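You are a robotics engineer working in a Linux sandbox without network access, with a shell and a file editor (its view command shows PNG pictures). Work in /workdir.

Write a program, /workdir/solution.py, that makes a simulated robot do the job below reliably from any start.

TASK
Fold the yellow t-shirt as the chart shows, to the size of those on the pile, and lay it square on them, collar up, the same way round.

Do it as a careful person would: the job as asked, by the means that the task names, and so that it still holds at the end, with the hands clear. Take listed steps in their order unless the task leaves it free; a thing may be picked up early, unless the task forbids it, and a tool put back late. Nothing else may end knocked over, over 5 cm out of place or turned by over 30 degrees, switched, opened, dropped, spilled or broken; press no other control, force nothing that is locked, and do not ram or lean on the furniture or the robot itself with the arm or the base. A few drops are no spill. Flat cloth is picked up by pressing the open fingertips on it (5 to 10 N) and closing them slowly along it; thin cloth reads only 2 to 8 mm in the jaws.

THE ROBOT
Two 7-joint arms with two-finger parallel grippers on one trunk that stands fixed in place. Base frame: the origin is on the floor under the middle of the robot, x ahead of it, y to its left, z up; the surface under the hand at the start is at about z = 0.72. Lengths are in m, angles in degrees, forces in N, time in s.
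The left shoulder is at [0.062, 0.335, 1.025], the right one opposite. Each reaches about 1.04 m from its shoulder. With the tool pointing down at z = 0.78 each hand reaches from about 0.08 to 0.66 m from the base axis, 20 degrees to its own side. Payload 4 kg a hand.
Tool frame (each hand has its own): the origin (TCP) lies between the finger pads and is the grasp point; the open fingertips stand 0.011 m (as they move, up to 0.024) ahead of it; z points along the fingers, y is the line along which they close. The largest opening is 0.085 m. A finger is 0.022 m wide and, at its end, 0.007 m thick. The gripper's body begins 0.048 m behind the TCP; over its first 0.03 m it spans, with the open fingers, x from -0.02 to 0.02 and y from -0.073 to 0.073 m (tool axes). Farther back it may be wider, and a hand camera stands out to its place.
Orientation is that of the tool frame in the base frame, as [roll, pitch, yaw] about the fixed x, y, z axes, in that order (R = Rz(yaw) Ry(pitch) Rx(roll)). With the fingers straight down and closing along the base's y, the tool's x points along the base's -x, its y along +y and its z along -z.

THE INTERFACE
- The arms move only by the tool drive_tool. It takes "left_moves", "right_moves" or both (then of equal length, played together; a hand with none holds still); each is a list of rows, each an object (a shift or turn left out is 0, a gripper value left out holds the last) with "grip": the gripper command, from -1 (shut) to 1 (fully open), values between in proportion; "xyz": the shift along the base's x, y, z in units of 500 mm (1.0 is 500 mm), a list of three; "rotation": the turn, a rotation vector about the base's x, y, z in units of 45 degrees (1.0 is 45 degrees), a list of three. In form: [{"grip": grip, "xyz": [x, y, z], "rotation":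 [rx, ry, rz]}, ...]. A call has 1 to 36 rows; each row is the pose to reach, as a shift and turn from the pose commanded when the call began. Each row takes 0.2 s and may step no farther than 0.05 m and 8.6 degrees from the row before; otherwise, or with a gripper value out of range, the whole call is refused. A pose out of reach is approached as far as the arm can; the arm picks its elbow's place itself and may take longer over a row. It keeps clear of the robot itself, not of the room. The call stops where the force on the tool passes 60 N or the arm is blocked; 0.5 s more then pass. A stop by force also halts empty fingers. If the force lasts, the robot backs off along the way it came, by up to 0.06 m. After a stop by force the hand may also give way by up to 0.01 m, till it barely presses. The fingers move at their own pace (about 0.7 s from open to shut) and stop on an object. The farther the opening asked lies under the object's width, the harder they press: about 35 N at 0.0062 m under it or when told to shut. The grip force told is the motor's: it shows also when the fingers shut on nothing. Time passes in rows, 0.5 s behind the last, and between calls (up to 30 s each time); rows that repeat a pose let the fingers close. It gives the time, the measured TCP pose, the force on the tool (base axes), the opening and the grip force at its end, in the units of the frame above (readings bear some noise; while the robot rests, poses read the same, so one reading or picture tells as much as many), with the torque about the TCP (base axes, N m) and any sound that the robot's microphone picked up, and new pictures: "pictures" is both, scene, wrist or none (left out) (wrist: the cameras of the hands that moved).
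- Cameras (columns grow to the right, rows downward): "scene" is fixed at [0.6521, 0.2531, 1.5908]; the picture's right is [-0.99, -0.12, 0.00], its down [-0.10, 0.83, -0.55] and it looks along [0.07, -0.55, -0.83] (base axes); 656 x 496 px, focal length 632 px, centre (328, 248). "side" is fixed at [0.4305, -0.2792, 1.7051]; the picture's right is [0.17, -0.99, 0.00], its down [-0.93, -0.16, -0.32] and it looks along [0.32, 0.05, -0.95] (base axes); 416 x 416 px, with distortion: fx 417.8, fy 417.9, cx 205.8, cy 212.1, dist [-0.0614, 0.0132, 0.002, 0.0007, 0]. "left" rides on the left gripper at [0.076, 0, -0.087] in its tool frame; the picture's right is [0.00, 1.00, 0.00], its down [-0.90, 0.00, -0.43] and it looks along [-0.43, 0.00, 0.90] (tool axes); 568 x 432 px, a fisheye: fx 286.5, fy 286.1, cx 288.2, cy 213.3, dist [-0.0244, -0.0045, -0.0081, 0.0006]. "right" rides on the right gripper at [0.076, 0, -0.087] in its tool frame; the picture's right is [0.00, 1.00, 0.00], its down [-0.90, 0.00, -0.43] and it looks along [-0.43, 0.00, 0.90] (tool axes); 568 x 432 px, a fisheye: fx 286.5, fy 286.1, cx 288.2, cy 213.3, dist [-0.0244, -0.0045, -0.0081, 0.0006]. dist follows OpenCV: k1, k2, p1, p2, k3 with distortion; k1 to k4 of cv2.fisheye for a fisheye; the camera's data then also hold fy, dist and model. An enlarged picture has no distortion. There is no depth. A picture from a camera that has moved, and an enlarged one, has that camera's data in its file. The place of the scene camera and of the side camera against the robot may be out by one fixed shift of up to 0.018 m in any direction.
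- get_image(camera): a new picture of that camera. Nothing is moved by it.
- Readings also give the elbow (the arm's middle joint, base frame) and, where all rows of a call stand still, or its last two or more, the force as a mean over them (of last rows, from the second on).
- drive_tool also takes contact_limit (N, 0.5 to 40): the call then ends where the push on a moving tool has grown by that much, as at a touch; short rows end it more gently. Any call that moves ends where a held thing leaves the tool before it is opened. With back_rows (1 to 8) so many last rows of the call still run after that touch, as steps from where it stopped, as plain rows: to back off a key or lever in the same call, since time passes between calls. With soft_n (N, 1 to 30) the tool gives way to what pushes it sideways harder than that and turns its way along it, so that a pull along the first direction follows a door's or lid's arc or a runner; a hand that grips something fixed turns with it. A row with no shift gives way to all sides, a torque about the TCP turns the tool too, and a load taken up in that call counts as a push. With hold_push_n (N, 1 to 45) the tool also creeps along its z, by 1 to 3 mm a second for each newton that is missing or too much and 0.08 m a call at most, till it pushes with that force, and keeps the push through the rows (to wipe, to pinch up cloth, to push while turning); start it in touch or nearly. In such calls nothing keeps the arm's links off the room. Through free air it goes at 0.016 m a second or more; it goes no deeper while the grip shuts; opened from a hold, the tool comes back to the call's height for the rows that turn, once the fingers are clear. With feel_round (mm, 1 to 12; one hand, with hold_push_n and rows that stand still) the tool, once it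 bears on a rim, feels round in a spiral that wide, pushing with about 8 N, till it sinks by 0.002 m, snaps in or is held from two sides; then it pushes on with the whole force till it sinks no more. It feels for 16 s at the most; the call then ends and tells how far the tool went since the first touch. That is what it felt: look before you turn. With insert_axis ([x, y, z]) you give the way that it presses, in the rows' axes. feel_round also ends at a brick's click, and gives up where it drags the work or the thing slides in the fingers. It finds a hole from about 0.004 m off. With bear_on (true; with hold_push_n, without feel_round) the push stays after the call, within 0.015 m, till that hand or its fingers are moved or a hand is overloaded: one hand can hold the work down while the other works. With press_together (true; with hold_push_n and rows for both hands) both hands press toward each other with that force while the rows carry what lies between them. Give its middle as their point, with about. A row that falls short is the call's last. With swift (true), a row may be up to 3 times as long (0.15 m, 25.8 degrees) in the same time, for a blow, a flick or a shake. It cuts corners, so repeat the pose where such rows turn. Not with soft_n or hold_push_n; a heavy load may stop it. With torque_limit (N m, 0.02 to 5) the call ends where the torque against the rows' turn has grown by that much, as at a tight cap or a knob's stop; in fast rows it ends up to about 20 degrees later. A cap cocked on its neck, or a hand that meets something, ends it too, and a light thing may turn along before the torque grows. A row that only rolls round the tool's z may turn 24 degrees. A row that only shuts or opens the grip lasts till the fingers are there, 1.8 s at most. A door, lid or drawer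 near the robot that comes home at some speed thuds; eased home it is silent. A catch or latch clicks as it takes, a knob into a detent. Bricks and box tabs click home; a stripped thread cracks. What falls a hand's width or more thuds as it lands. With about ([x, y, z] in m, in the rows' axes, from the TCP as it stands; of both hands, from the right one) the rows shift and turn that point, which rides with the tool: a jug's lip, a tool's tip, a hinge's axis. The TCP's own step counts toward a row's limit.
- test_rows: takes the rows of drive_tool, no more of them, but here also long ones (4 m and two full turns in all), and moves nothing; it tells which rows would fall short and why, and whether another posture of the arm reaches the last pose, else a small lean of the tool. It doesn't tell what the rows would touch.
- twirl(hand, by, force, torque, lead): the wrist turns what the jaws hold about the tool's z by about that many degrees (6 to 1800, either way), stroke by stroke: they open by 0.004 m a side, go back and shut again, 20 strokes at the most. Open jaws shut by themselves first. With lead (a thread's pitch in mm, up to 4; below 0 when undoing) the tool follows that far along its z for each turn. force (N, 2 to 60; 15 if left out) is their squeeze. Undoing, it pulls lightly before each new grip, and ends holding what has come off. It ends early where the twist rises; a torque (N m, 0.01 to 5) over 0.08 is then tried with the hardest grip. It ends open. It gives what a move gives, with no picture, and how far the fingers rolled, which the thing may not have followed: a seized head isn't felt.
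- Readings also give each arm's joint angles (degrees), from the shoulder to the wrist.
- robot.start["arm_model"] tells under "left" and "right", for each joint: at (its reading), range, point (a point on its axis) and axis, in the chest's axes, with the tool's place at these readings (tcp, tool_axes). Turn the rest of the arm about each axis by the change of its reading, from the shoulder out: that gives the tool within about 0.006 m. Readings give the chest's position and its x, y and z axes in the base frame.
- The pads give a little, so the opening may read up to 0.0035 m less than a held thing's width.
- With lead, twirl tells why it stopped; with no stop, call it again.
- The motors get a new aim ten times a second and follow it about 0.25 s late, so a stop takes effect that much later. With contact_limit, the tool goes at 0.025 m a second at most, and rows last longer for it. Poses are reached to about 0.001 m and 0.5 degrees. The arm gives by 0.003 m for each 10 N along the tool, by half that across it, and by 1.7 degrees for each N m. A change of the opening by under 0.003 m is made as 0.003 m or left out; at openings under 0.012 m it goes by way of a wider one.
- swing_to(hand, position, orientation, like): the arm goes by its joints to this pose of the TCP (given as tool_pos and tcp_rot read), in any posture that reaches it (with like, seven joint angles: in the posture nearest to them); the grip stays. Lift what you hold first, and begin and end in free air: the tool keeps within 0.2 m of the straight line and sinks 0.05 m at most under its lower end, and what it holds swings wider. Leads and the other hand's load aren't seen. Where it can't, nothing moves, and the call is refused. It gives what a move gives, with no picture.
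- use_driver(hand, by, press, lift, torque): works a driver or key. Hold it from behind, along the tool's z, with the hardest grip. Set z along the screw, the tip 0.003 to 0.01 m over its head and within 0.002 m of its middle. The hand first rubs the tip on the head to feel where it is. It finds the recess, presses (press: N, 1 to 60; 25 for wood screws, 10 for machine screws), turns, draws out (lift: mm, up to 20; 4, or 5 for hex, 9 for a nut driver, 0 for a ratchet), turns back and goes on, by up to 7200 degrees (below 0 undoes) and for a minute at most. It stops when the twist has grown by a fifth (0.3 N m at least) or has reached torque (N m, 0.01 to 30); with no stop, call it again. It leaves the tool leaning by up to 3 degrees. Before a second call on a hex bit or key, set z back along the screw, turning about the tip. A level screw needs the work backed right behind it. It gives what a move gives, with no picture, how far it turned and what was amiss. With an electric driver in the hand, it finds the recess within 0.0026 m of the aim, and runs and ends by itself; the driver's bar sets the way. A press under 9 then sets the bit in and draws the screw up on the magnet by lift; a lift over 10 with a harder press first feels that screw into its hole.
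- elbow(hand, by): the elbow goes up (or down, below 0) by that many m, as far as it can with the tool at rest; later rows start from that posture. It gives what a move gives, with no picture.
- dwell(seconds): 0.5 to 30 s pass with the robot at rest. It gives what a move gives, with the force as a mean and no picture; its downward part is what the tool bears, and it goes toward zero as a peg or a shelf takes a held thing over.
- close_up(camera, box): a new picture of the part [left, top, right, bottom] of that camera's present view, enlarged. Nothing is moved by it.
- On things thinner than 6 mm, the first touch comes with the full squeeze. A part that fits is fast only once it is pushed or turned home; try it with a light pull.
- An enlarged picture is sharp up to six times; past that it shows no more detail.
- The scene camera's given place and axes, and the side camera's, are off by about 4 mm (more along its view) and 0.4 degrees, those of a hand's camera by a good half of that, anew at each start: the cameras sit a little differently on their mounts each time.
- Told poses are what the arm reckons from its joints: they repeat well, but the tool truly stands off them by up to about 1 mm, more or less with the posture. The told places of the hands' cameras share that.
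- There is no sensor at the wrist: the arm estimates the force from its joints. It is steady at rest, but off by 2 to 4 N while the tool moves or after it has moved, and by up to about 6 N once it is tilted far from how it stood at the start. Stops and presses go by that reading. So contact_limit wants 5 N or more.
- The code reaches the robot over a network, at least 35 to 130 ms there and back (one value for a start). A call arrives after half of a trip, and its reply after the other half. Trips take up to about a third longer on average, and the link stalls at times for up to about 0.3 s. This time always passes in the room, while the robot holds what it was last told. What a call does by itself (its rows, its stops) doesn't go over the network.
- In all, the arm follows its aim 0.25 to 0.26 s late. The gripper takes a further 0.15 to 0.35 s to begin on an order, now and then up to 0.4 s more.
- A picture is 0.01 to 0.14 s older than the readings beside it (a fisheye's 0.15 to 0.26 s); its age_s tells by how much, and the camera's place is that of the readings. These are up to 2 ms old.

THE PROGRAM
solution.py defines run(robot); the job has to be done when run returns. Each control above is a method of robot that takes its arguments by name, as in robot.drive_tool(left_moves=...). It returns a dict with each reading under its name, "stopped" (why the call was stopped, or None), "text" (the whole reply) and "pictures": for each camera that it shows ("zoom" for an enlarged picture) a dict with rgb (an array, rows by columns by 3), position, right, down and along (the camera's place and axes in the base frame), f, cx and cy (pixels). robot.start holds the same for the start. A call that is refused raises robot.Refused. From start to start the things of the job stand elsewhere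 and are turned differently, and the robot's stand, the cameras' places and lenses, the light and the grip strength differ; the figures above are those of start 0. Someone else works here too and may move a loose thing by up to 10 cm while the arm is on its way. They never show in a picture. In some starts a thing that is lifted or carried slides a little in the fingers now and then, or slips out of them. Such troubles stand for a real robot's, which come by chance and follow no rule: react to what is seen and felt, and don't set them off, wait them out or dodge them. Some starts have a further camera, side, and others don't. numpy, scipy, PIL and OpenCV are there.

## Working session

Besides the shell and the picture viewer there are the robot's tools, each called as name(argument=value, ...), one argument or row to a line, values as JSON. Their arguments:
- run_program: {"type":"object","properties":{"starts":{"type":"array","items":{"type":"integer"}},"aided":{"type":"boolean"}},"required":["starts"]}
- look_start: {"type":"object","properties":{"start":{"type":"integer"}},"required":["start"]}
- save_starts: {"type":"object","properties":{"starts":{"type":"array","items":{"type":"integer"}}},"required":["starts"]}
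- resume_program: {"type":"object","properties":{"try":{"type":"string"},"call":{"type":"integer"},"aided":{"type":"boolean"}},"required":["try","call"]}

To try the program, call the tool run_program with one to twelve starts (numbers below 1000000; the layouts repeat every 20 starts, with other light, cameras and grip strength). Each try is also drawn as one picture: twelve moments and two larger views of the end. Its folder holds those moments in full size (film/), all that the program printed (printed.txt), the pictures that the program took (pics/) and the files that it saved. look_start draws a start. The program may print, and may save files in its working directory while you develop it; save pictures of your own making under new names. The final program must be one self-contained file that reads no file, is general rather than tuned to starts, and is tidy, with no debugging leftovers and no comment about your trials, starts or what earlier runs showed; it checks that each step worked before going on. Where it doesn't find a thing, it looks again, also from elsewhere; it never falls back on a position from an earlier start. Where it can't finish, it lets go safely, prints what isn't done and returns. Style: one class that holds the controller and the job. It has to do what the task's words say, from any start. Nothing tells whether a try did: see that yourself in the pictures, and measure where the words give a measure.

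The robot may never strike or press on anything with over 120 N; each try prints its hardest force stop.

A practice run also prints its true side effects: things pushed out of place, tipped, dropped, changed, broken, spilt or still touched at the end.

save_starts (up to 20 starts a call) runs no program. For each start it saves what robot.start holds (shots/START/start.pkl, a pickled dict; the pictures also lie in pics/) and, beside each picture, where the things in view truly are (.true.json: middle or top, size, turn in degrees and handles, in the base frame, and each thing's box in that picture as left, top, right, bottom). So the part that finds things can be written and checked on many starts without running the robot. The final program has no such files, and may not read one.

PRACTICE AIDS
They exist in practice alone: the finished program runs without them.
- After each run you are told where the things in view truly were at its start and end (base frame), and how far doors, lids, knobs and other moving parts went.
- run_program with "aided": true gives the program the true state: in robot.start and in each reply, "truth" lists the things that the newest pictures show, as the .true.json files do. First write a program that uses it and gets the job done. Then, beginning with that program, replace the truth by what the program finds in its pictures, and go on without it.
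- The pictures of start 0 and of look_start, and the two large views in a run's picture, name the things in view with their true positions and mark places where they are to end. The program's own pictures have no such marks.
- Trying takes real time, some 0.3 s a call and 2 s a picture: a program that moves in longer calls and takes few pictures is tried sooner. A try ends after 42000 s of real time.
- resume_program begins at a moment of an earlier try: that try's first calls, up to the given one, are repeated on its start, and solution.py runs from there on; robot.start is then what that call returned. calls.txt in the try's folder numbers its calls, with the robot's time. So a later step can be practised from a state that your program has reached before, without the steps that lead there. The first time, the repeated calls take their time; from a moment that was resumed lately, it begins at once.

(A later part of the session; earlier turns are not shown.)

```bash
cd /workdir; cat src/00_head.py src/10_vision.py
```

```text
"""Spread a crumpled t-shirt, fold it as the chart shows and lay it on the pile."""
import math
from collections import namedtuple

import cv2
import numpy as np
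from scipy import ndimage, optimize
from scipy.spatial.transform import Rotation

TABLE_Z = 0.72
HANDS = ("left", "right")
SIDE = {"left": 1, "right": -1}
OTHER = {"left": "right", "right": "left"}
SHOULDER = {"left": np.array([0.06, 0.33, 1.025]), "right": np.array([0.06, -0.33, 1.025])}
UPPER_ARM, FOREARM, WRIST_TO_TIP = 0.4208, 0.3143, 0.3333
CAMERA_ON_TOOL = np.array([0.076, 0.0, -0.087])
CAMERA_TILT = 25.4
WIDE = 0.085
PRESS = 0.0007
UP = np.array([0.0, 0.0, 1.0])

PILE_SIZE = (0.229, 0.189)
PILE_HEIGHT = 0.041
# The left half of a folded shirt's outline, as (toward the collar, to the left) from its middle.
FOLDED = np.array([(-0.112, 0), (-0.108, 0.083), (0.092, 0.093), (0.101, 0.065), (0.114, 0.048), (0.102, 0)])
SHIRT_LENGTH = 0.447
SHIRT_HALF = 0.155
SLEEVE_TIP = (0.338, 0.26)
HANG_HEIGHT = 0.48
CREASE = 0.092
MOST_LAYS = 14
MOST_FOLDINGS = 4
# The left half of the flat shirt's body, as (from the hem, from the middle): hem, armpit, shoulder, collar.
BODY = np.array([(0, 0), (0, SHIRT_HALF), (0.262, SHIRT_HALF), (0.398, 0.13), (0.432, 0.055), (SHIRT_LENGTH, 0.045), (0.436, 0)])
SHIRT = np.vstack([BODY[:3], [(0.25, 0.22), SLEEVE_TIP], BODY[3:]])
PRINT_AT = (0.305, 0.02)

# A hand's pose: the point between its fingertips; the heading of its camera when it stands upright; its slant
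# (where the fingers point, as a level vector in degrees); its opening; the longest step of a row on the way there.
Pose = namedtuple("Pose", "tip facing slant width step", defaults=(0.045,))
SLANTS = np.array([(x, y) for x in range(-99, 100, 3) for y in range(-99, 100, 3) if x * x + y * y <= 100 ** 2], float)

# The table seen from straight above, as masks on a grid whose cell [i, j] lies at origin + res * (i, j).
View = namedtuple("View", "origin res seen table cloth ink")
# The shirt in such a view: its mask, the places of the mask's cells, its area and the place of its print, if that shows.
Sight = namedtuple("Sight", "view mask points area ink")
Box = namedtuple("Box", "frame length width")

# A way of spreading the shirt by two corners: how far in from their tips they are pinched and how far the inner finger
# draws; how far the hands turn toward each other at the pinch, in the air and at the end; how far they then lean apart,
# and part as they let go; half their greatest distance; and where in the lane the held end comes to lie.
Style = namedtuple("Style", "inset draw toe_in hang_toe_in last_toe_in lean splay widest end")
BY_HEAP = Style(0.018, 0.020, 20, 20, 20, 0, 0, 0.20, 0.05)
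BY_CORNERS = Style(0.013, 0.016, 20, 20, 20, 0, 0, 0.21, 0.02)
BY_HEM = Style(0.022, 0.004, 45, 90, 130, 0, 40, 0.17, 0.025)


class Setback(Exception):
    """A step did not work; the shirt has to be looked at afresh."""


class Miss(Setback):
    """The fingers closed without the cloth, which still lies much as it did."""


class OutOfReach(Setback):
    """No pose was found for a step, so nothing has moved."""


def first_possible(plan, choices):
    """The plan for the first of these choices that is within reach."""
    for choice in choices[:-1]:
        try:
            return plan(choice)
        except OutOfReach:
            continue
    return plan(choices[-1])


def unit(v):
    v = np.asarray(v, float)
    return v / np.linalg.norm(v)


def along(angle):
    return np.array([math.cos(math.radians(angle)), math.sin(math.radians(angle))])


def angle_of(v):
    return math.degrees(math.atan2(v[1], v[0]))


def wrap(angle):
    return (angle + 180) % 360 - 180


def left_of(v):
    return np.array([-v[1], v[0]])


def place(frame, s, t=0.0):
    """The point s ahead and t to the left in a frame (x, y, heading)."""
    ahead = along(frame[2])
    return np.asarray(frame[:2]) + np.multiply.outer(s, ahead) + np.multiply.outer(t, left_of(ahead))


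def local(frame, points):
    """Points as (ahead, left) in a frame."""
    ahead = along(frame[2])
    return (np.asarray(points) - frame[:2]) @ np.column_stack([ahead, left_of(ahead)])


def mirrored(frame, point):
    """A point's mirror image across the line that runs ahead in a frame."""
    return place(frame, *local(frame, point) * (1, -1))


def above(xy, height):
    return np.array([xy[0], xy[1], TABLE_Z + height])


def rotation_of(pose):
    slant = Rotation.from_rotvec([pose.slant[1], -pose.slant[0], 0], degrees=True)
    return slant * Rotation.from_euler("ZX", [pose.facing, 180], degrees=True)


def finger_lead(width):
    """How far the fingertips stand ahead of the TCP at this opening."""
    return float(np.interp(width, [0, 0.02, 0.04, 0.06, WIDE], [0.0239, 0.0237, 0.0225, 0.0188, 0.011]))


def tcp_of(pose):
    return pose.tip - rotation_of(pose).apply(UP) * finger_lead(pose.width)


def shifted(pose, by, **changes):
    return pose._replace(tip=pose.tip + by, **changes)


def blend(a, b, f):
    return Pose(*(start + (end - start) * f for start, end in zip(a, b)))


def height_of(pose):
    """How high the fingers' lowest corner is."""
    return pose.tip[2] - TABLE_Z - np.abs(rotation_of(pose).as_matrix()[2, :2]) @ [0.011, pose.width / 2 + 0.007]


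def resting(pose, xy, height, **changes):
    """The pose with the middle of the fingers over xy and their lowest corner this high."""
    pose = pose._replace(tip=above(xy, 0), **changes)
    return shifted(pose, UP * (height - height_of(pose)))


def bearing(hand, point):
    return angle_of(np.asarray(point)[:2] - SHOULDER[hand][:2])


def distance(hand, points):
    return np.linalg.norm(np.asarray(points)[..., :2] - SHOULDER[hand][:2], axis=-1)


def arm_axis(hand, tip, slants):
    """For each slant, points along the arm with its elbow up, the wrist's distance from the shoulder, and the points' radii."""
    tilt = np.radians(np.linalg.norm(slants, axis=-1, keepdims=True))
    fingers = np.hstack([np.radians(slants) * np.sinc(tilt / math.pi), -np.cos(tilt)])
    wrist = tip - fingers * WRIST_TO_TIP
    span = np.linalg.norm(wrist - SHOULDER[hand], axis=1, keepdims=True)
    ahead = (wrist - SHOULDER[hand]) / span
    upward = UP - ahead * ahead[:, 2:]
    cosine = np.clip((UPPER_ARM ** 2 + span ** 2 - FOREARM ** 2) / (2 * UPPER_ARM * span), -1, 1)
    elbow = SHOULDER[hand] + UPPER_ARM * (cosine * ahead + np.sqrt(1 - cosine ** 2) * upward / np.linalg.norm(upward, axis=1, keepdims=True))
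    points = [SHOULDER[hand] + (elbow - SHOULDER[hand]) * f for f in (0, 0.6, 0.8)]
    points += [elbow + (wrist - elbow) * f for f in (0, 0.25, 0.5, 0.75)]
    points += [tip - fingers * back for back in (WRIST_TO_TIP, 0.26, 0.19, 0.12, 0.06)]
    return np.stack(points, 1), span[:, 0], np.array([0.06] * 10 + [0.072, 0.04])


def strain(hand, tip, slants, other=None):
    """For each slant, how much the arm minds it at this point, beside the other hand's pose; infinite where it can't."""
    points, span, radii = arm_axis(hand, tip, slants)
    cost = np.where((span > 0.3) & (span < 0.726), 600 * np.maximum(span - 0.69, 0) + 300 * np.maximum(0.38 - span, 0), np.inf)
    if other:
        apart = np.linalg.norm(points[:, :, None] - arm_axis(OTHER[hand], other.tip, other.slant[None])[0][0], axis=-1)
        gap = (apart - radii - radii[:, None]).min((1, 2))
        cost += np.where(gap > 0, 800 * np.maximum(0.035 - gap, 0), np.inf)
    return cost


def reach(hand, xy, height, facing, slant, most=66, step=0.045, other=None):
    """A shut hand's pose over xy within the arm's reach, with a slant as near to this one as can be."""
    slants = SLANTS[np.linalg.norm(SLANTS, axis=1) <= most]
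    cost = strain(hand, above(xy, height + 0.008), slants, other) + np.linalg.norm(slants - slant, axis=1)
    if np.isinf(cost.min()):
        raise OutOfReach(f"the {hand} hand does not reach {np.round(xy, 2)}")
    return resting(Pose(None, facing, slants[np.argmin(cost)], 0.0, step), xy, height)


def far_first(spots):
    """The hands, beginning with the one that has to stretch more."""
    return sorted(spots, key=lambda hand: -distance(hand, spots[hand]))


def reach_together(wishes, most=66, step=0.045):
    """Poses for the hands' wishes (xy, height, facing, slant); the nearer hand makes way for the farther one."""
    poses = {}
    for hand in far_first({hand: wish[0] for hand, wish in wishes.items()}):
        poses[hand] = reach(hand, *wishes[hand], most, step, poses.get(OTHER[hand]))
    return poses


def gripper_points(pose):
    """Points on the outside of a gripper with its camera."""
    back = np.arange(0, 0.15, 0.012)
    half = np.interp(back, [0, 0.04, 0.065, 0.10, 0.15], [pose.width / 2 + 0.007, pose.width / 2 + 0.025, 0.072, 0.072, 0.045])
    thick = np.interp(back, [0.05, 0.07, 0.10, 0.12], [0.012, 0.022, 0.022, 0.045])
    points = [np.column_stack([x * thick, y * half, -back]) for x in (-1, 1) for y in (-1, -0.5, 0, 0.5, 1)]
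    return pose.tip + rotation_of(pose).apply(np.vstack([*points, [(0.10, y, -0.10) for y in (-0.03, 0, 0.03)]]))


# ---- pictures ----

def project(picture, points):
    """Where points fall in a hand's picture (column, row), and whether they show there clear of the fingers."""
    offset = points - picture["position"]
    x, y, z = (offset @ picture[axis] for axis in ("right", "down", "along"))
    if picture.get("model") == "fisheye":
        radius = np.hypot(x, y) + 1e-9
        theta = np.arctan2(radius, z)
        scale = theta * np.polyval([*picture["dist"][::-1], 1], theta ** 2) / radius
        shown = theta < 0.95
    else:
        scale = 1 / np.maximum(z, 0.01)
        shown = z > 0.01
    column = picture["f"] * x * scale + picture["cx"]
    row = picture.get("fy", picture["f"]) * y * scale + picture["cy"]
    rows, columns = picture["rgb"].shape[:2]
    shown &= (column > 1) & (column < columns - 2) & (row > 1) & (row < rows - 2)
    if picture.get("fingers_shut"):
        shown &= y < 0.125 * z + 0.7 * np.maximum(np.abs(x) - 0.2 * z, 0)
    else:
        shown &= (y < 0.125 * z) | ((np.abs(x) < 0.30 * z) & (y < 0.38 * z))
    return column, row, shown


def top_view(picture, centre, half, res, height=0.002):
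    """Sort what a picture shows on the plane at this height into table, yellow cloth and the blue of a print."""
    origin = np.asarray(centre, float) - half
    steps = np.arange(round(2 * half / res) + 1) * res
    x, y = np.meshgrid(origin[0] + steps, origin[1] + steps, indexing="ij")
    column, row, seen = project(picture, np.dstack([x, y, np.full_like(x, TABLE_Z + height)]))
    rgb = cv2.GaussianBlur(picture["rgb"].astype(np.float32), (0, 0), 0.9)
    rgb = cv2.remap(rgb, column.astype(np.float32), row.astype(np.float32), cv2.INTER_LINEAR)
    if not seen.any():
        return View(origin, res, seen, seen, seen, seen)
    blueness = np.log((rgb[..., 2] + 4) / (rgb[..., 0] + 4))
    light = rgb[..., 0] / np.percentile(rgb[..., 0][seen], 70)
    bluest = np.sort(blueness[seen & (light > 0.45)])
    level = bluest[max(len(bluest) // 2, len(bluest) - round(0.08 / res ** 2))]
    return View(origin, res, seen, seen & (np.abs(blueness - level) < 0.10) & (light > 0.3),
                seen & (blueness < level - 0.58), seen & (blueness > level + 0.22))


def disc(radius):
    size = 2 * max(1, round(radius)) + 1
    return cv2.getStructuringElement(cv2.MORPH_ELLIPSE, (size, size))


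def morph(mask, operation, radius):
    return cv2.morphologyEx(mask.astype(np.uint8), operation, disc(radius)) > 0


def cells_of(view, mask):
    return view.origin + view.res * np.argwhere(mask)


def sample(view, image, points):
    index = np.moveaxis((np.asarray(points) - view.origin) / view.res, -1, 0)
    return ndimage.map_coordinates(image.astype(np.float32), index.reshape(2, -1), order=1).reshape(index.shape[1:])


def hull_mask(view, points):
    corners = cv2.convexHull(np.round(16 * (points - view.origin) / view.res).astype(np.int32)[:, ::-1].copy())
    return cv2.fillConvexPoly(np.zeros(view.seen.shape, np.uint8), corners, 1, shift=4) > 0


def largest(mask):
    labels, count = ndimage.label(mask)
    return labels == 1 + np.argmax(np.bincount(labels.ravel())[1:]) if count else mask


def rectangle(frame, length, width):
    return place(frame, np.array([1, 1, -1, -1]) * length / 2, np.array([1, -1, -1, 1]) * width / 2)


def best_frame(cost, guess):
    simplex = guess + np.vstack([np.zeros(3), np.diag([0.01, 0.01, 5])])
    return optimize.minimize(cost, guess, method="Nelder-Mead", options={"initial_simplex": simplex, "xatol": 1e-3, "fatol": 1e-4}).x


def outline(half, spacing=0.008):
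    """Points along the outline that has this left half, and the outward direction at each."""
    corners = np.vstack([half, half[-2::-1] * (1, -1)])
    points, normals = [], []
    for a, b in zip(corners, corners[1:]):
        count = math.ceil(np.linalg.norm(b - a) / spacing)
        points += [a + (b - a) * (k + 0.5) / count for k in range(count)]
        normals += [left_of(unit(b - a))] * count
    return np.array(points), np.array(normals)


def find_pile(picture, centre, half, res):
    """The frame (middle, heading of the collar) of the printed thing that has a folded shirt's outline, and its fit."""
    view = top_view(picture, centre, half, res, PILE_HEIGHT - 0.011)
    solid = ndimage.binary_fill_holes(view.cloth | view.ink)
    blurred = cv2.GaussianBlur(solid.astype(np.float32), (0, 0), 0.005 / res)
    points, normals = outline(FOLDED)
    camera = picture["position"]

    def fit(frame):
        edge, outward = place(frame, *points.T), place((0, 0, frame[2]), *normals.T)
        foot = (camera[:2] - edge) * 0.02 / (camera[2] - TABLE_Z)
        edge += foot * ((foot * outward).sum(1) > 0)[:, None]
        return np.mean(sample(view, blurred, edge - 0.007 * outward) - sample(view, blurred, edge + 0.007 * outward))

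    best = (None, 0.0)
    prints, count = ndimage.label(morph(view.ink & morph(solid, cv2.MORPH_ERODE, 0.02 / res), cv2.MORPH_DILATE, 0.012 / res))
    for label in range(1, count + 1):
        spot = cells_of(view, prints == label).mean(0)
        guess = max((np.append(place((*spot, heading), s, t), heading) for heading in range(-180, 180, 10)
                     for s in (0.045, 0.06) for t in (-0.02, -0.005)), key=fit)
        frame = best_frame(lambda frame: -fit(frame), guess)
        if fit(frame) > best[1]:
            best = (frame, fit(frame))
    return best


def pile_mask(view, picture, pile):
    """The cells of a view of the table that the pile covers or hides."""
    corners = rectangle(pile, PILE_SIZE[0] + 0.02, PILE_SIZE[1] + 0.02)
    camera = picture["position"]
    spread = (camera[2] - TABLE_Z) / (camera[2] - TABLE_Z - PILE_HEIGHT)
    return hull_mask(view, np.vstack([corners, camera[:2] + (corners - camera[:2]) * spread]))


def front_edge(view, top, beside):
    """The table's edge toward the robot, as a frame on it that heads into the table."""
    points = cells_of(view, top & morph(beside, cv2.MORPH_DILATE, 1.5))
    points = points[np.linalg.norm(points, axis=1) < 0.9]
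    best = np.zeros(len(points), bool)
    for heading in np.arange(-80, 80, 0.5):
        depth = points @ along(heading)
        counts, bins = np.histogram(depth, np.arange(0.0, 0.8, 0.008))
        near = np.abs(depth - bins[np.argmax(counts)] - 0.004) < 0.008
        if near.sum() > best.sum():
            best = near
    if best.sum() * view.res < 0.3:
        return None
    middle = points[best].mean(0)
    normal = np.linalg.svd(points[best] - middle, full_matrices=False)[2][1]
    return np.append(middle, angle_of(normal * np.sign(normal @ middle)))


def plan_lane(view, blocked, edge, pile, shirt):
    """Where to spread the shirt: the frame of its hem at which both hands have the most reach and room to spare."""
    room = (ndimage.distance_transform_edt(~blocked) - ndimage.distance_transform_edt(blocked)) * view.res
    hems = np.stack(np.meshgrid(np.arange(0.3, 0.8, 0.005), np.arange(-0.7, 0.7, 0.005)), -1).reshape(-1, 2)
    hems = hems[np.abs(local(edge, hems)[:, 0] - 0.07) < 0.12]
    beside = (*pile[:2], edge[2])
    hems = hems[local(beside, hems)[:, 1] * np.sign(local(beside, shirt)[1]) > 0.2]
    s, t = (grid.ravel() for grid in np.meshgrid(np.linspace(0, SHIRT_LENGTH, 12), np.linspace(-1, 1, 7)))
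    body, sleeves = (t * np.interp(s, [0.0, 0.18, 0.34, SHIRT_LENGTH], half) for half in ([0.175, 0.175, 0.165, 0.06], [0.175, 0.2, 0.24, 0.1]))
    best = (-np.inf,)
    for heading in range(-44, 41, 4):
        def at(s, t):
            return hems + place((0, 0, heading), s, t)

        def clearance(t):
            return sample(view, room, hems[:, None] + place((0, 0, heading), s, t)).min(1)

        lay = [1.045 - distance(hand, at(SHIRT_LENGTH, SIDE[hand] * 0.135)) for hand in HANDS]
        pick = [0.98 - distance(hand, at(0.34, SIDE[hand] * 0.135)) for hand in HANDS]
        fold = [0.98 - np.min([np.maximum(distance(hand, at(0.02, side * 0.14)), distance(OTHER[hand], at(0.335, side * 0.215)))
                               for hand in HANDS], 0) for side in (1, -1)]
        inside = [local(edge, at(0, side * SHIRT_HALF))[:, 0] + 0.005 for side in (1, -1)]
        spare = clearance(sleeves) + 0.01
        clear = [2 * clearance(body), np.maximum(spare, 0.5 * spare)]
        margins = np.array([np.min(margin, 0) for margin in (lay, pick, fold, inside, clear)])
        askew = np.radians(np.abs(np.degrees(np.arctan2(*at(0.2, 0).T[::-1])) - heading))
        score = np.minimum(margins.min(0), 0.025) + 4 * np.minimum(margins.min(0), 0.005) - 0.03 * askew ** 2
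        score += 0.2 * np.minimum(margins, [[0.06], [0.1], [0.1], [0.04], [0.06]]).sum(0)
        i = np.argmax(score)
        if score[i] > best[0]:
            best = (score[i], np.append(hems[i], heading), margins[:, i])
    return best[1:]


def sight_of(view, cloth):
    """The largest piece of this cloth."""
    mask = ndimage.binary_fill_holes(largest(morph(cloth, cv2.MORPH_OPEN, 2)))
    ink = cells_of(view, largest(view.ink & morph(mask, cv2.MORPH_ERODE, 2)))
    return Sight(view, mask, cells_of(view, mask), mask.sum() * view.res ** 2, ink.mean(0) if len(ink) * view.res ** 2 > 2e-4 else None)


def widest_pair(points):
    """The two points of an outline that lie farthest apart."""
    hull = cv2.convexHull(points.astype(np.float32))[:, 0].astype(float)
    i, j = np.unravel_index(np.argmax(np.linalg.norm(hull[:, None] - hull, axis=2)), (len(hull),) * 2)
    return hull[i], hull[j]


def corner_at(points, tip):
    """A corner of the cloth: its tip, and the heading in which it sticks out."""
    return tip, angle_of(tip - points[np.linalg.norm(points - tip, axis=1) < 0.04].mean(0))


def corner_toward(points, heading):
    return corner_at(points, points[np.argmax(points @ along(heading))])


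def outermost(points, s, side):
    """How far to this side points (s, t) reach at this station."""
    near = np.abs(points[:, 0] - s) < 0.006
    return (side * points[near, 1]).max() if near.any() else 0.0


def end_of(points, t, end):
    """How far ahead (end 1) or back (end -1) points (s, t) reach on this line."""
    return end * outermost(points[:, ::-1], t, end)


def match_shirt(sight):
    """The frame of the flat shirt whose outline best follows the cloth's, if only in part, and the length over which it does."""
    res, half, middle = 0.005, 66, 0.22
    shrink = sight.view.res / res
    small = cv2.GaussianBlur(cv2.resize(sight.mask.astype(np.float32), None, fx=shrink, fy=shrink, interpolation=cv2.INTER_AREA), (0, 0), 0.8)
    places = sight.view.origin + (np.moveaxis(np.indices(small.shape), 0, -1) + 0.5) * res - sight.view.res / 2
    points, normals = outline(SHIRT - (middle, 0), res)
    best = (None, -np.inf)
    for heading in range(-180, 180, 4):
        def cells(points):
            return np.round(place((0, 0, heading), *points.T) / res + half).astype(np.int32)

        kernel = cv2.fillPoly(np.zeros((2 * half + 1,) * 2, np.float32), [cells(points)[:, ::-1].copy()], 5 * res ** 2)
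        for inside in (1, -1):
            np.add.at(kernel, tuple(cells(points - inside * 0.008 * normals).T), inside * res)
        score = cv2.filter2D(small, -1, kernel, borderType=cv2.BORDER_CONSTANT) - 5 * sight.area
        if sight.ink is not None:
            print_at = places + place((0, 0, heading), PRINT_AT[0] - middle, PRINT_AT[1])
            score -= 5 * np.maximum(np.linalg.norm(print_at - sight.ink, axis=2) - 0.03, 0)
        cell = np.unravel_index(score.argmax(), score.shape)
        if score[cell] > best[1]:
            best = (np.append(place((*places[cell], heading), -middle), heading), score[cell])
    return best


def fit_shirt(sight, heading, sides=(1, -1)):
    """The frame (middle of the hem, heading of the collar) of a shirt whose named sides lie spread, and its outline's error."""
    outside = (ndimage.distance_transform_edt(~sight.mask) - ndimage.distance_transform_edt(sight.mask)) * sight.view.res
    across = np.linspace(-0.12 if -1 in sides else -0.06, 0.12 if 1 in sides else 0.06, 17)
    s = np.concatenate([*(np.linspace(0.05, 0.22, 9) for _ in sides), np.interp(np.abs(across), BODY[:2:-1, 1], BODY[:2:-1, 0])])
    t = np.concatenate([*(np.full(9, side * SHIRT_HALF) for side in sides), across])

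    def offsets(frame):
        return sample(sight.view, outside, place(frame, s, t))

    def cost(frame):
        return np.log1p((offsets(frame) / 0.006) ** 2).mean()

    guesses = []
    for turned in heading + np.arange(-40, 41, 5):
        frame = (*sight.points.mean(0), turned)
        guesses.append(np.append(place(frame, local(frame, sight.points)[:, 0].max() - SHIRT_LENGTH, -0.04 * sum(sides)), turned))
    frame = best_frame(cost, min(guesses, key=cost))
    return frame, math.sqrt(np.mean(offsets(frame) ** 2))


def fit_box(points, heading):
    """The rectangle that best fits a folded thing lying about this way."""
    def extent(turned):
        return np.percentile(local((0, 0, turned), points), [2, 98], axis=0)

    heading = min(heading + np.arange(-40, 40.5, 0.5), key=lambda turned: np.prod(np.diff(extent(turned), axis=0)))
    low, high = extent(heading)
    return Box(np.append(place((0, 0, heading), *(low + high) / 2), heading), *(high - low) / 0.96)


def overhang(points, box):
    """How far points stand out over a box: behind it, to its right, ahead of it and to its left."""
    offsets = local(box.frame, points)
    return np.concatenate([-offsets.min(0), offsets.max(0)]) - np.tile([box.length, box.width], 2) / 2
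```

```bash
cd /workdir; cat src/20_motion.py src/30_survey.py
```

```text
class ShirtFolder:
    def __init__(self, robot):
        self.robot = robot
        self.reply = robot.start
        self.aim = {hand: self.measured(hand, WIDE) for hand in HANDS}
        self.ahead = {hand: bearing(hand, self.aim[hand].tip) for hand in HANDS}
        self.edge = self.pile = self.lane = self.shirt_at = None

    # ---- moving the arms ----

    def measured(self, hand, width):
        rot = Rotation.from_euler("xyz", self.reply[hand + "_tcp_rot"], degrees=True)
        fingers = rot.apply(UP)
        slant = along(angle_of(fingers)) * math.degrees(math.acos(np.clip(-fingers[2], -1, 1)))
        pose = Pose(np.array(self.reply[hand + "_tool_pos"]) + fingers * finger_lead(width), 0.0, slant, width)
        facing = -(rotation_of(pose).inv() * rot).as_rotvec(degrees=True)[2]
        return pose._replace(facing=bearing(hand, pose.tip) + wrap(facing - bearing(hand, pose.tip)))

    def drive(self, rows, **options):
        """Send rows of poses; True if they all ran and the hands got to the last."""
        moves = {}
        for hand, poses in rows.items():
            start = self.aim[hand]
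            moves[hand + "_moves"] = [
                {"grip": float(np.clip(2 * pose.width / WIDE - 1, -1, 1)),
                 "xyz": ((tcp_of(pose) - tcp_of(start)) / 0.5).tolist(),
                 "rotation": ((rotation_of(pose) * rotation_of(start).inv()).as_rotvec() / (math.pi / 4)).tolist()}
                for pose in poses]
        self.reply = self.robot.drive_tool(**moves, **options)
        arrived = not self.reply["stopped"]
        for hand, poses in rows.items():
            got = self.measured(hand, poses[-1].width)
            arrived &= np.linalg.norm(got.tip - poses[-1].tip) < 0.025
            arrived &= (rotation_of(got) * rotation_of(poses[-1]).inv()).magnitude() < 0.15
        for hand, poses in rows.items():
            self.aim[hand] = poses[-1] if arrived and not options else self.measured(hand, poses[-1].width)
        return bool(arrived)

    @staticmethod
    def rows_needed(a, b):
        turn = 4 * max((rotation_of(blend(a, b, f + 0.25)) * rotation_of(blend(a, b, f)).inv()).magnitude() for f in (0, 0.375, 0.75))
        sway = 0.024 * turn + 1.6 * abs(finger_lead(b.width) - finger_lead(a.width))
        way = np.linalg.norm(b.tip - a.tip)
        return max(1, math.ceil(max(way / b.step, (way + sway) / 0.049, turn / 0.143) - 1e-6))

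    def move(self, paths, **options):
        """Take the hands through their poses in step with each other."""
        rows = {hand: [] for hand in paths}
        last = {hand: self.aim[hand] for hand in paths}
        for i in range(max(len(path) for path in paths.values())):
            goal = {hand: path[min(i, len(path) - 1)] for hand, path in paths.items()}
            count = max(self.rows_needed(last[hand], goal[hand]) for hand in paths)
            for hand in paths:
                rows[hand] += [blend(last[hand], goal[hand], (k + 1) / count) for k in range(count)]
            last = goal
        total = len(next(iter(rows.values())))
        return all(self.drive({hand: poses[i:i + 36] for hand, poses in rows.items()}, **options)
                   for i in range(0, total, 36))

    def go(self, paths, **options):
        if not self.move(paths, **options):
            raise Setback(self.reply["stopped"] or "an arm fell short")

    def go_pairs(self, *pairs):
        self.go({hand: [pair[hand] for pair in pairs] for hand in HANDS})

    def swing(self, hand, pose):
        """Go to a pose in free air with the elbow up, where it is clear of the walls and of the other arm."""
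        like = [-SIDE[hand] * bearing(hand, pose.tip), 15, 0, 85, 0, 55, 0]
        try:
            self.reply = self.robot.swing_to(hand=hand, position=tcp_of(pose._replace(width=self.aim[hand].width)).tolist(),
                                             orientation=rotation_of(pose).as_euler("xyz", degrees=True).tolist(), like=like)
        except self.robot.Refused:
            return False
        self.aim[hand] = self.measured(hand, self.aim[hand].width)
        return not self.reply["stopped"]

    def straighten(self, hand):
        """Bring the elbow back up where it has wandered to the side."""
        if abs(self.reply[hand + "_joint angles"][2]) > 35:
            self.swing(hand, self.aim[hand])

    @staticmethod
    def camera_pose(position, heading, pitch):
        """The pose that puts a hand's camera here, looking pitch degrees up from straight down."""
        pose = Pose(np.array(position), heading, along(heading) * (pitch + CAMERA_TILT), WIDE)
        return shifted(pose, -rotation_of(pose).apply(CAMERA_ON_TOOL - UP * finger_lead(WIDE)))

    def picture(self, hand):
        return {**self.robot.get_image(camera=hand)["pictures"][hand], "fingers_shut": self.aim[hand].width < 0.01}

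    def parked(self, hand, busy):
        """A pose of waiting, well to its own side of the place where the other hand is busy."""
        aside = max(local(self.edge, busy)[1] + SIDE[hand] * 0.45, local(self.edge, self.pile[:2])[1] - 0.38)
        aside -= local(self.edge, SHOULDER[hand][:2])[1]
        heading = self.edge[2] + math.degrees(math.asin(np.clip(aside / 0.54, -0.95, 0.95)))
        heading = SIDE[hand] * np.clip(SIDE[hand] * heading, -25, 60)
        return Pose(above(SHOULDER[hand][:2] + 0.54 * along(heading), 0.32), heading, 10 * along(heading), WIDE)

    def clear_of_table(self, hand):
        pose = self.aim[hand]
        return pose._replace(tip=above(pose.tip, max(0.10, pose.tip[2] - TABLE_Z)), step=0.045)

    def from_pile(self, points):
        return np.linalg.norm(np.maximum(np.abs(local(self.pile, points)) - np.array(PILE_SIZE) / 2, 0), axis=-1)

    def clear_of_pile(self, pose):
        points = gripper_points(pose)
        return not ((self.from_pile(points[:, :2]) < 0.012) & (points[:, 2] < TABLE_Z + PILE_HEIGHT + 0.006)).any()

    @staticmethod
    def nearest_hand(*spots):
        return min(HANDS, key=lambda hand: max(distance(hand, spot) for spot in spots))

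    # ---- finding the table, the pile and the shirt ----

    def survey(self):
        """Look over the table till its edge, the pile and the shirt are found, and choose the lane for the work."""
        pictures = []
        for turned in (0, 20, -12):
            def lookout(hand, reach, pitch):
                heading = self.ahead[hand] + turned
                return self.camera_pose(above(SHOULDER[hand][:2] + reach * along(heading), 0.50), heading, pitch)

            for hand in HANDS[::-1 if turned < 0 else 1]:
                self.swing(hand, lookout(hand, 0.50, 0))
            pictures += [self.picture(hand) for hand in HANDS]
            self.move({hand: [lookout(hand, 0.58, 20)] for hand in HANDS})
            pictures += [self.picture(hand) for hand in HANDS]
            if self.map_table(pictures):
                return
        raise Setback("the table, the pile and the shirt are not all in sight")

    def map_table(self, pictures):
        centre, half, res = (0.6, 0.0), 0.95, 0.004
        pile, fit = max((find_pile(picture, centre, half, res) for picture in pictures), key=lambda found: found[1])
        views = [top_view(picture, centre, half, res) for picture in pictures]
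        view = views[0]
        table = largest(morph(np.any([v.table for v in views], 0), cv2.MORPH_OPEN, 5))
        cloth = np.any([v.cloth | v.ink for v in views], 0)
        edge = front_edge(view, table, morph(np.any([v.seen & ~v.table for v in views], 0) & ~table & ~cloth, cv2.MORPH_OPEN, 4))
        if fit < 0.5 or edge is None:
            return False
        inward = local(edge, cells_of(view, np.ones_like(table)))[:, 0].reshape(table.shape)
        labels, _ = ndimage.label(cloth & (inward > -0.05))
        on_table = np.isin(labels, labels[morph(table, cv2.MORPH_DILATE, 3) & (labels > 0)])
        shirt = sight_of(view, on_table & ~np.any([pile_mask(view, picture, pile) for picture in pictures], 0))
        if shirt.area < 0.008:
            return False
        blocked = morph((inward > 0.03) & ~table & ~on_table, cv2.MORPH_OPEN, 5)
        blocked |= hull_mask(view, rectangle(pile, PILE_SIZE[0] + 0.01, PILE_SIZE[1] + 0.01))
        self.pile, self.edge, self.shirt_at = pile, edge, shirt.points.mean(0)
        self.lane, self.margins = plan_lane(view, blocked, edge, pile, self.shirt_at)
        return True

    def look_from(self, hand, xy, height, heading, pitch):
        other = OTHER[hand]
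        self.go({hand: [self.clear_of_table(hand), self.camera_pose(above(xy, height), heading, pitch)],
                 other: [self.clear_of_table(other), self.parked(other, xy)]})
        for arm in HANDS:
            self.straighten(arm)
        return self.picture(hand)

    def shirt_in(self, picture, middle, thick):
        view = top_view(picture, middle, 0.45, 0.002, thick)
        return sight_of(view, (view.cloth | view.ink) & ~pile_mask(view, picture, self.pile))

    def see_shirt(self, middle=None, thick=0.004, height=0.54):
        """The shirt from above, looked for round this place, else in the lane, and then all over the table."""
        middle = place(self.lane, 0.21) if middle is None else middle
        for _ in range(2):
            xy = middle - 0.26 * height * along(self.lane[2])
            sight = self.shirt_in(self.look_from(self.nearest_hand(middle), xy, height, self.lane[2], -3), middle, thick)
            if sight.area > 0.012:
                return sight
            self.survey()
            middle = self.shirt_at
        raise Setback("the shirt is not in sight")

    def see_pile(self):
        hand = self.nearest_hand(self.pile)
        heading = bearing(hand, self.pile)
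        return self.look_from(hand, self.pile[:2] - 0.06 * along(heading), 0.46, heading, 0)

    def find_pile_again(self):
        pile, fit = find_pile(self.see_pile(), self.pile[:2], 0.3, 0.002)
        if fit < 0.5:
            self.survey()
        else:
            self.pile = pile
```

```bash
cd /workdir; cat src/40_spread.py
```

```text
    # ---- taking hold of cloth and letting go ----

    def holds(self, hand):
        return self.aim[hand].width == 0 and self.reply[hand + "_grip_width"] > 0.0012

    def check_holds(self, hands=HANDS):
        if not all(self.holds(hand) for hand in hands):
            raise Setback("the cloth has slipped out of the fingers")

    def straddle(self, hand, spot, outward, facing, tilt, thick=0.0, draw=0.004, width=0.04, turns=48, floor=0.0, other=None):
        """The poses, open and shut, of a pinch with one finger on the cloth at this spot and the other outward of it."""
        tilts = np.arange(-36, 67, 2)
        options = []
        for turned in range(-turns, turns + 1, 8):
            out = along(facing + turned + math.copysign(90, wrap(outward - facing)))
            slants = np.outer(tilts, along(facing + turned)) - out * math.degrees(math.asin(thick / width))
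            costs = strain(hand, above(spot + out * width / 2, floor + 0.008), slants, other) + np.abs(tilts - tilt) / 3 + abs(turned) / 2
            options += [(cost, facing + turned, slant, out) for cost, slant in zip(costs, slants) if np.isfinite(cost)]
        for _, facing, slant, out in sorted(options, key=lambda option: option[0]):
            pose = resting(Pose(None, facing, slant, width), spot + out * width / 2, floor - PRESS)
            if floor >= PILE_HEIGHT or self.clear_of_pile(pose):
                return pose, resting(pose, spot + out * draw, floor - PRESS, width=0.0)
        raise OutOfReach(f"the {hand} hand has no room to pinch the cloth")

    def straddles(self, wishes, **options):
        """Pinches for the hands' wishes (spot, outward, facing, tilt); the nearer hand makes way for the farther one."""
        grips = {}
        for hand in far_first({hand: wish[0] for hand, wish in wishes.items()}):
            grips[hand] = self.straddle(hand, *wishes[hand], other=grips.get(OTHER[hand], [None])[0], **options)
        return grips

    def approach(self, poses):
        """Bring these hands to just above these poses, and the other one out of the way."""
        paths = {hand: [self.clear_of_table(hand), shifted(pose, UP * 0.10), shifted(pose, UP * 0.055), shifted(pose, UP * 0.03)]
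                 for hand, pose in poses.items()}
        for hand in set(HANDS) - set(poses):
            paths[hand] = [self.clear_of_table(hand), self.parked(hand, poses[OTHER[hand]].tip[:2])]
        self.go(paths)

    def pinch(self, grips, strokes=5):
        """Set the open fingertips on the cloth and close them along it."""
        self.approach({hand: grip[0] for hand, grip in grips.items()})
        rows = {}
        for hand, (opened, shut) in grips.items():
            self.aim[hand] = self.measured(hand, opened.width)
            sway = np.append(along(opened.facing), 0) * 0.0015
            rows[hand] = [shifted(opened, UP * 0.01), shifted(opened, UP * 0.003), opened]
            rows[hand] += [shifted(blend(opened, shut, min(1, k / strokes)), sway * (k % 2)) for k in range(1, strokes + 3)]
        self.go(rows)
        if not all(self.holds(hand) for hand in grips):
            self.let_go()
            raise Miss("the fingers have missed the cloth")

    @staticmethod
    def letting_go(hand, pose, away, stroke=0.04, other=None):
        """Poses that open the fingers a little and stroke the cloth's edge down in this direction."""
        way = ((0.002, 0), (0.004, 0), (0.006, 0), (stroke / 2, 0.001), (stroke, 0.004), (stroke + 0.005, 0.04))
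        slant = reach(hand, pose.tip[:2] + away * stroke, height_of(pose), pose.facing, pose.slant, other=other).slant
        return [resting(pose, pose.tip[:2] + away * back, height_of(pose) + rise, width=0.028, step=0.045,
                        slant=pose.slant + (slant - pose.slant) * min(1, back / stroke)) for back, rise in way]

    def let_go(self):
        """Lower whatever the hands hold up into the lane, and open them."""
        for hand in HANDS:
            self.aim[hand] = self.measured(hand, self.aim[hand].width)
        shut = [hand for hand in HANDS if self.aim[hand].width == 0]
        if any(self.holds(hand) and height_of(self.aim[hand]) > 0.08 for hand in shut):
            for pair in (self.pair(0.3, 0.3, 0.11, 35), self.pair(0.06, 0.05, 0.11, 25)):
                self.move({hand: [pair[hand]] for hand in shut})
        self.move({hand: [shifted(self.aim[hand], UP * rise, width=0.04) for rise in (0.004, 0.008, 0.012, 0.016, 0.05)]
                   for hand in HANDS})

    def slide(self, frame, goal, thick):
        """Press the open fingertips on the cloth in the middle of this frame, and slide and turn it on the table to the goal."""
        hand = self.nearest_hand(frame, goal)
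        turn = 1.04 * wrap(goal[2] - frame[2])
        facing = bearing(hand, frame) - turn / 4
        leans = [np.linalg.norm(reach(hand, spot[:2], 0.02, facing, np.zeros(2)).slant) for spot in (frame, goal)]
        start = Pose(above(frame, thick), facing, along(facing) * leans[0], WIDE)
        self.approach({hand: start})
        self.move({hand: [resting(start, frame, 0.004)]}, contact_limit=5)
        pressed = Pose(np.append(goal[:2], self.aim[hand].tip[2]), facing, along(bearing(hand, goal)) * leans[1], WIDE, 0.012)
        self.move({hand: [pressed._replace(facing=facing + turn * share) for share in (0.2, 1)]}, hold_push_n=8)
        self.move({hand: [shifted(self.aim[hand], UP * 0.05, step=0.025)]})

    # ---- spreading the shirt ----

    def pair(self, s, height, half, tilt, toe_in=20, lean=0, step=0.045):
        """Poses of both hands side by side in the lane."""
        heading = self.lane[2]
        return {hand: reach(hand, place(self.lane, s, side * half), height, heading - side * toe_in,
                            tilt * along(heading - side * 20) + lean * along(heading - side * 90), 100, step) for hand, side in SIDE.items()}

    def corner_grips(self, corners, style, deeper):
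        """Pinches for the corners (tip, heading) that the hands are to take."""
        across = corners["left"][0] - corners["right"][0]
        heading = self.lane[2] + np.clip(wrap(angle_of(across) - 90 - self.lane[2]), -20, 20)
        wishes = {}
        for hand, (tip, sticking_out) in corners.items():
            facing = heading - SIDE[hand] * style.toe_in
            flank = math.copysign(90, wrap(sticking_out - facing))
            askew = wrap(sticking_out - facing - flank)
            facing += askew - np.clip(askew, -55, 55)
            spot = tip - (style.inset + deeper) * along(sticking_out) - style.draw * along(facing + flank)
            wishes[hand] = spot, facing + flank, facing, 25 if np.linalg.norm(across) < 0.2 else 10
        return self.straddles(wishes, draw=style.draw)

    def hold_up(self, style):
        """Lift the shirt clear of the table and draw it taut between the hands; gives half their distance."""
        left, right = (self.aim[hand].tip[:2] for hand in HANDS)
        s = local(self.lane, (left + right) / 2)[0]
        half = np.clip(np.linalg.norm(left - right) / 2 - 0.008, 0.07, style.widest - 0.005)
        toe_in = style.hang_toe_in
        self.go_pairs({hand: shifted(self.aim[hand], UP * 0.06, step=0.03) for hand in HANDS},
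                      self.pair((s + 0.25) / 2, 0.25, half, 30, (toe_in + 20) / 2), self.pair(0.25, HANG_HEIGHT, half, 45, toe_in),
                      self.pair(0.25, HANG_HEIGHT + 0.002, half, 45, toe_in))
        self.check_holds()
        slack = self.move({hand: [pose] for hand, pose in self.pair(0.25, HANG_HEIGHT, style.widest, 45, toe_in).items()}, contact_limit=5)
        self.check_holds()
        return np.linalg.norm(self.aim["left"].tip - self.aim["right"].tip) / 2 - (0 if slack else 0.008)

    def lay_down(self, half, style, drop=0.015):
        """Draw the hanging shirt toward the robot onto the table, and let go of it near the start of the lane."""
        for half in np.arange(half, 0.06, -0.01):
            last = self.pair(style.end, drop, half, 30, style.last_toe_in, style.lean, step=0.02)
            release = {hand: self.letting_go(hand, last[hand], -along(self.lane[2] - SIDE[hand] * style.splay)) for hand in HANDS}
            if all(self.clear_of_pile(pose) for hand in HANDS for pose in release[hand]):
                break

        def descent(far):
            return [self.pair(far, HANG_HEIGHT, half, 45, style.hang_toe_in), self.pair(far - 0.015, HANG_HEIGHT - 0.05, half, 45, style.hang_toe_in),
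                    self.pair((far + style.end) / 2, 0.23, half, 35, (style.hang_toe_in + style.last_toe_in) / 2, style.lean)]

        way = first_possible(descent, np.arange(SHIRT_LENGTH + 0.05, 0.2, -0.01))
        way += [self.pair(style.end + 0.04, drop + 0.03, half, 30, style.last_toe_in, style.lean), last]
        self.go({hand: [pair[hand] for pair in way] + release[hand] for hand in HANDS})

    def side_by_side(self, a, b):
        """The ways to share two corners between the hands."""
        apart = local(self.lane, a[0])[1] - local(self.lane, b[0])[1]
        ways = [dict(zip(HANDS, order)) for order in ((a, b), (b, a))[::1 if apart > 0 else -1]]
        return ways if abs(apart) < 0.1 else ways[:1]

    def known_holds(self, shirt, points):
        """Where the shirt's outline can be made out: the holds that lead to its hanging by the hem, front toward the robot."""
        frame, fit = match_shirt(shirt)
        hem = {side: corner_toward(points, frame[2] + side * 135) for side in (1, -1)}
        top = {side: corner_toward(points, frame[2] + side * 60) for side in (1, -1)}
        has_hem = {side: np.linalg.norm(hem[side][0] - place(frame, 0, side * SHIRT_HALF)) < 0.04 for side in hem}
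        has_top = {side: (local(frame, top[side][0]) * (1, side) > (0.2, 0.1)).all() for side in top}
        if fit < (0.45 if all(has_hem.values()) else 0.52):
            return
        print_may_hide = local(frame, shirt.points)[:, 0].max() < 0.4
        face_up = shirt.ink is not None or (print_may_hide and abs(wrap(frame[2] - self.lane[2])) > 90)
        turn = abs(wrap(frame[2] + 180 * face_up - self.lane[2]))
        by_hem, by_top = ({hand: ends[-side if face_up else side] for hand, side in SIDE.items()} for ends in (hem, top))
        if turn < 110:
            if all(has_hem.values()) and (face_up or turn > 50):
                yield BY_HEM, by_hem
            if all(has_top.values()):
                yield BY_CORNERS, by_top
            if all(has_hem.values()):
                yield BY_CORNERS, by_hem
        for side in (1, -1):
            if has_hem[side] and has_top[side]:
                yield from ((BY_CORNERS, corners) for corners in self.side_by_side(hem[side], top[side]))

    def holds_for(self, shirt, last, lay):
        """The ways (style, corner for each hand) to take the shirt next, the most promising first."""
        on_table = local(self.edge, shirt.points)[:, 0] > -0.03
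        points = shirt.points[on_table & (np.minimum(*(distance(hand, shirt.points) for hand in HANDS)) < 0.97)]
        if len(points) < 500:
            return
        heading = self.lane[2]
        if last is BY_HEAP:
            ahead = points @ along(heading)
            yield BY_CORNERS, {"left": corner_toward(points[ahead < ahead.min() + 0.2], heading + 85), "right": corner_toward(points, heading - 130)}
        yield from self.known_holds(shirt, points)
        if last is not None:
            far = {hand: corner_toward(points, heading + side * 60) for hand, side in SIDE.items()}
            if lay % 4 and np.linalg.norm(far["left"][0] - far["right"][0]) > 0.2:
                yield BY_CORNERS, far
            lowest = corner_toward(points, heading)
            opposite = corner_at(points, points[np.argmax(np.linalg.norm(points - lowest[0], axis=1))])
            yield from ((BY_CORNERS, corners) for corners in self.side_by_side(lowest, opposite))
        ends = [corner_at(points, tip) for tip in widest_pair(points)]
        yield from ((BY_HEAP, corners) for corners in self.side_by_side(*ends))

    def choose_hold(self, shirt, last, lay, misses):
        """The best hold that the hands can take; after misses a deeper one, and then the next best."""
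        possible = []
        for style, corners in self.holds_for(shirt, last, lay):
            try:
                possible.append((style, first_possible(lambda deeper: self.corner_grips(corners, style, deeper),
                                                       0.01 * (misses % 2) + np.array([0, 0.012, 0.024]))))
            except OutOfReach:
                continue
            if len(possible) > misses // 2:
                break
        return possible[misses // 2 % len(possible)] if possible else (None, None)

    def lies_ready(self, shirt, leeway):
        """The shirt's frame if it lies flat and face down in the lane, else None."""
        frame, error = fit_shirt(shirt, self.lane[2])
        outline = local(frame, shirt.points)
        whole = all(outermost(outline, 0.07, side) > 0.135 and (side * outline[:, 1]).max() > 0.18 for side in (1, -1))
        in_lane = abs(wrap(frame[2] - self.lane[2])) < 18 and np.linalg.norm(frame[:2] - self.lane[:2]) < 0.08
        return frame if shirt.ink is None and error < 0.008 + leeway and whole and in_lane and self.hem_of(outline) < 0.048 else None

    @staticmethod
    def hem_of(outline):
        return np.median([end_of(outline, t, -1) for t in np.linspace(-0.11, 0.11, 7)])

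    def smooth_hem(self, frame, hem):
        """Stroke a hem that has turned up flat again with the open fingertips."""
        touches = self.straddles({hand: (place(frame, hem + 0.045, side * 0.04), frame[2] + side * 90, frame[2], 20)
                                  for hand, side in SIDE.items()}, width=WIDE, floor=0.004)
        self.approach({hand: touch[0] for hand, touch in touches.items()})
        back = np.append(-along(frame[2]), 0)
        self.go({hand: [shifted(touch[0], back * way + UP * rise, step=0.02) for way, rise in ((0, 0), (0.085, 0), (0.095, 0.018))]
                 for hand, touch in touches.items()})

    def spread(self, shirt):
        """Hang the shirt by two corners and lay it out, by better ones each time, till it lies flat and face down."""
        last, misses = None, 0
        for lay in range(MOST_LAYS):
            frame = self.lies_ready(shirt, 0.0003 * lay) if last is not None else None
            if frame is not None:
                hem = self.hem_of(local(frame, shirt.points))
                if hem > 0.024:
                    self.smooth_hem(frame, hem)
                    shirt = self.see_shirt()
                return fit_shirt(shirt, frame[2])[0], shirt
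            style, grips = self.choose_hold(shirt, last, lay, misses)
            try:
                if grips:
                    self.pinch(grips, 4 if style.draw > 0.01 else 5)
                    self.lay_down(self.hold_up(style), style)
                else:
                    self.slide((*shirt.points.mean(0), 0), (*place(self.lane, 0.14, 0.015), 0), 0.05)
                last, misses = style, 0
            except Miss:
                misses += 1
            except Setback:
                self.let_go()
                last, misses = None, 0
            shirt = self.see_shirt(shirt.points.mean(0) if misses and last is None else None)
        raise Setback("the shirt would not lie flat")
```

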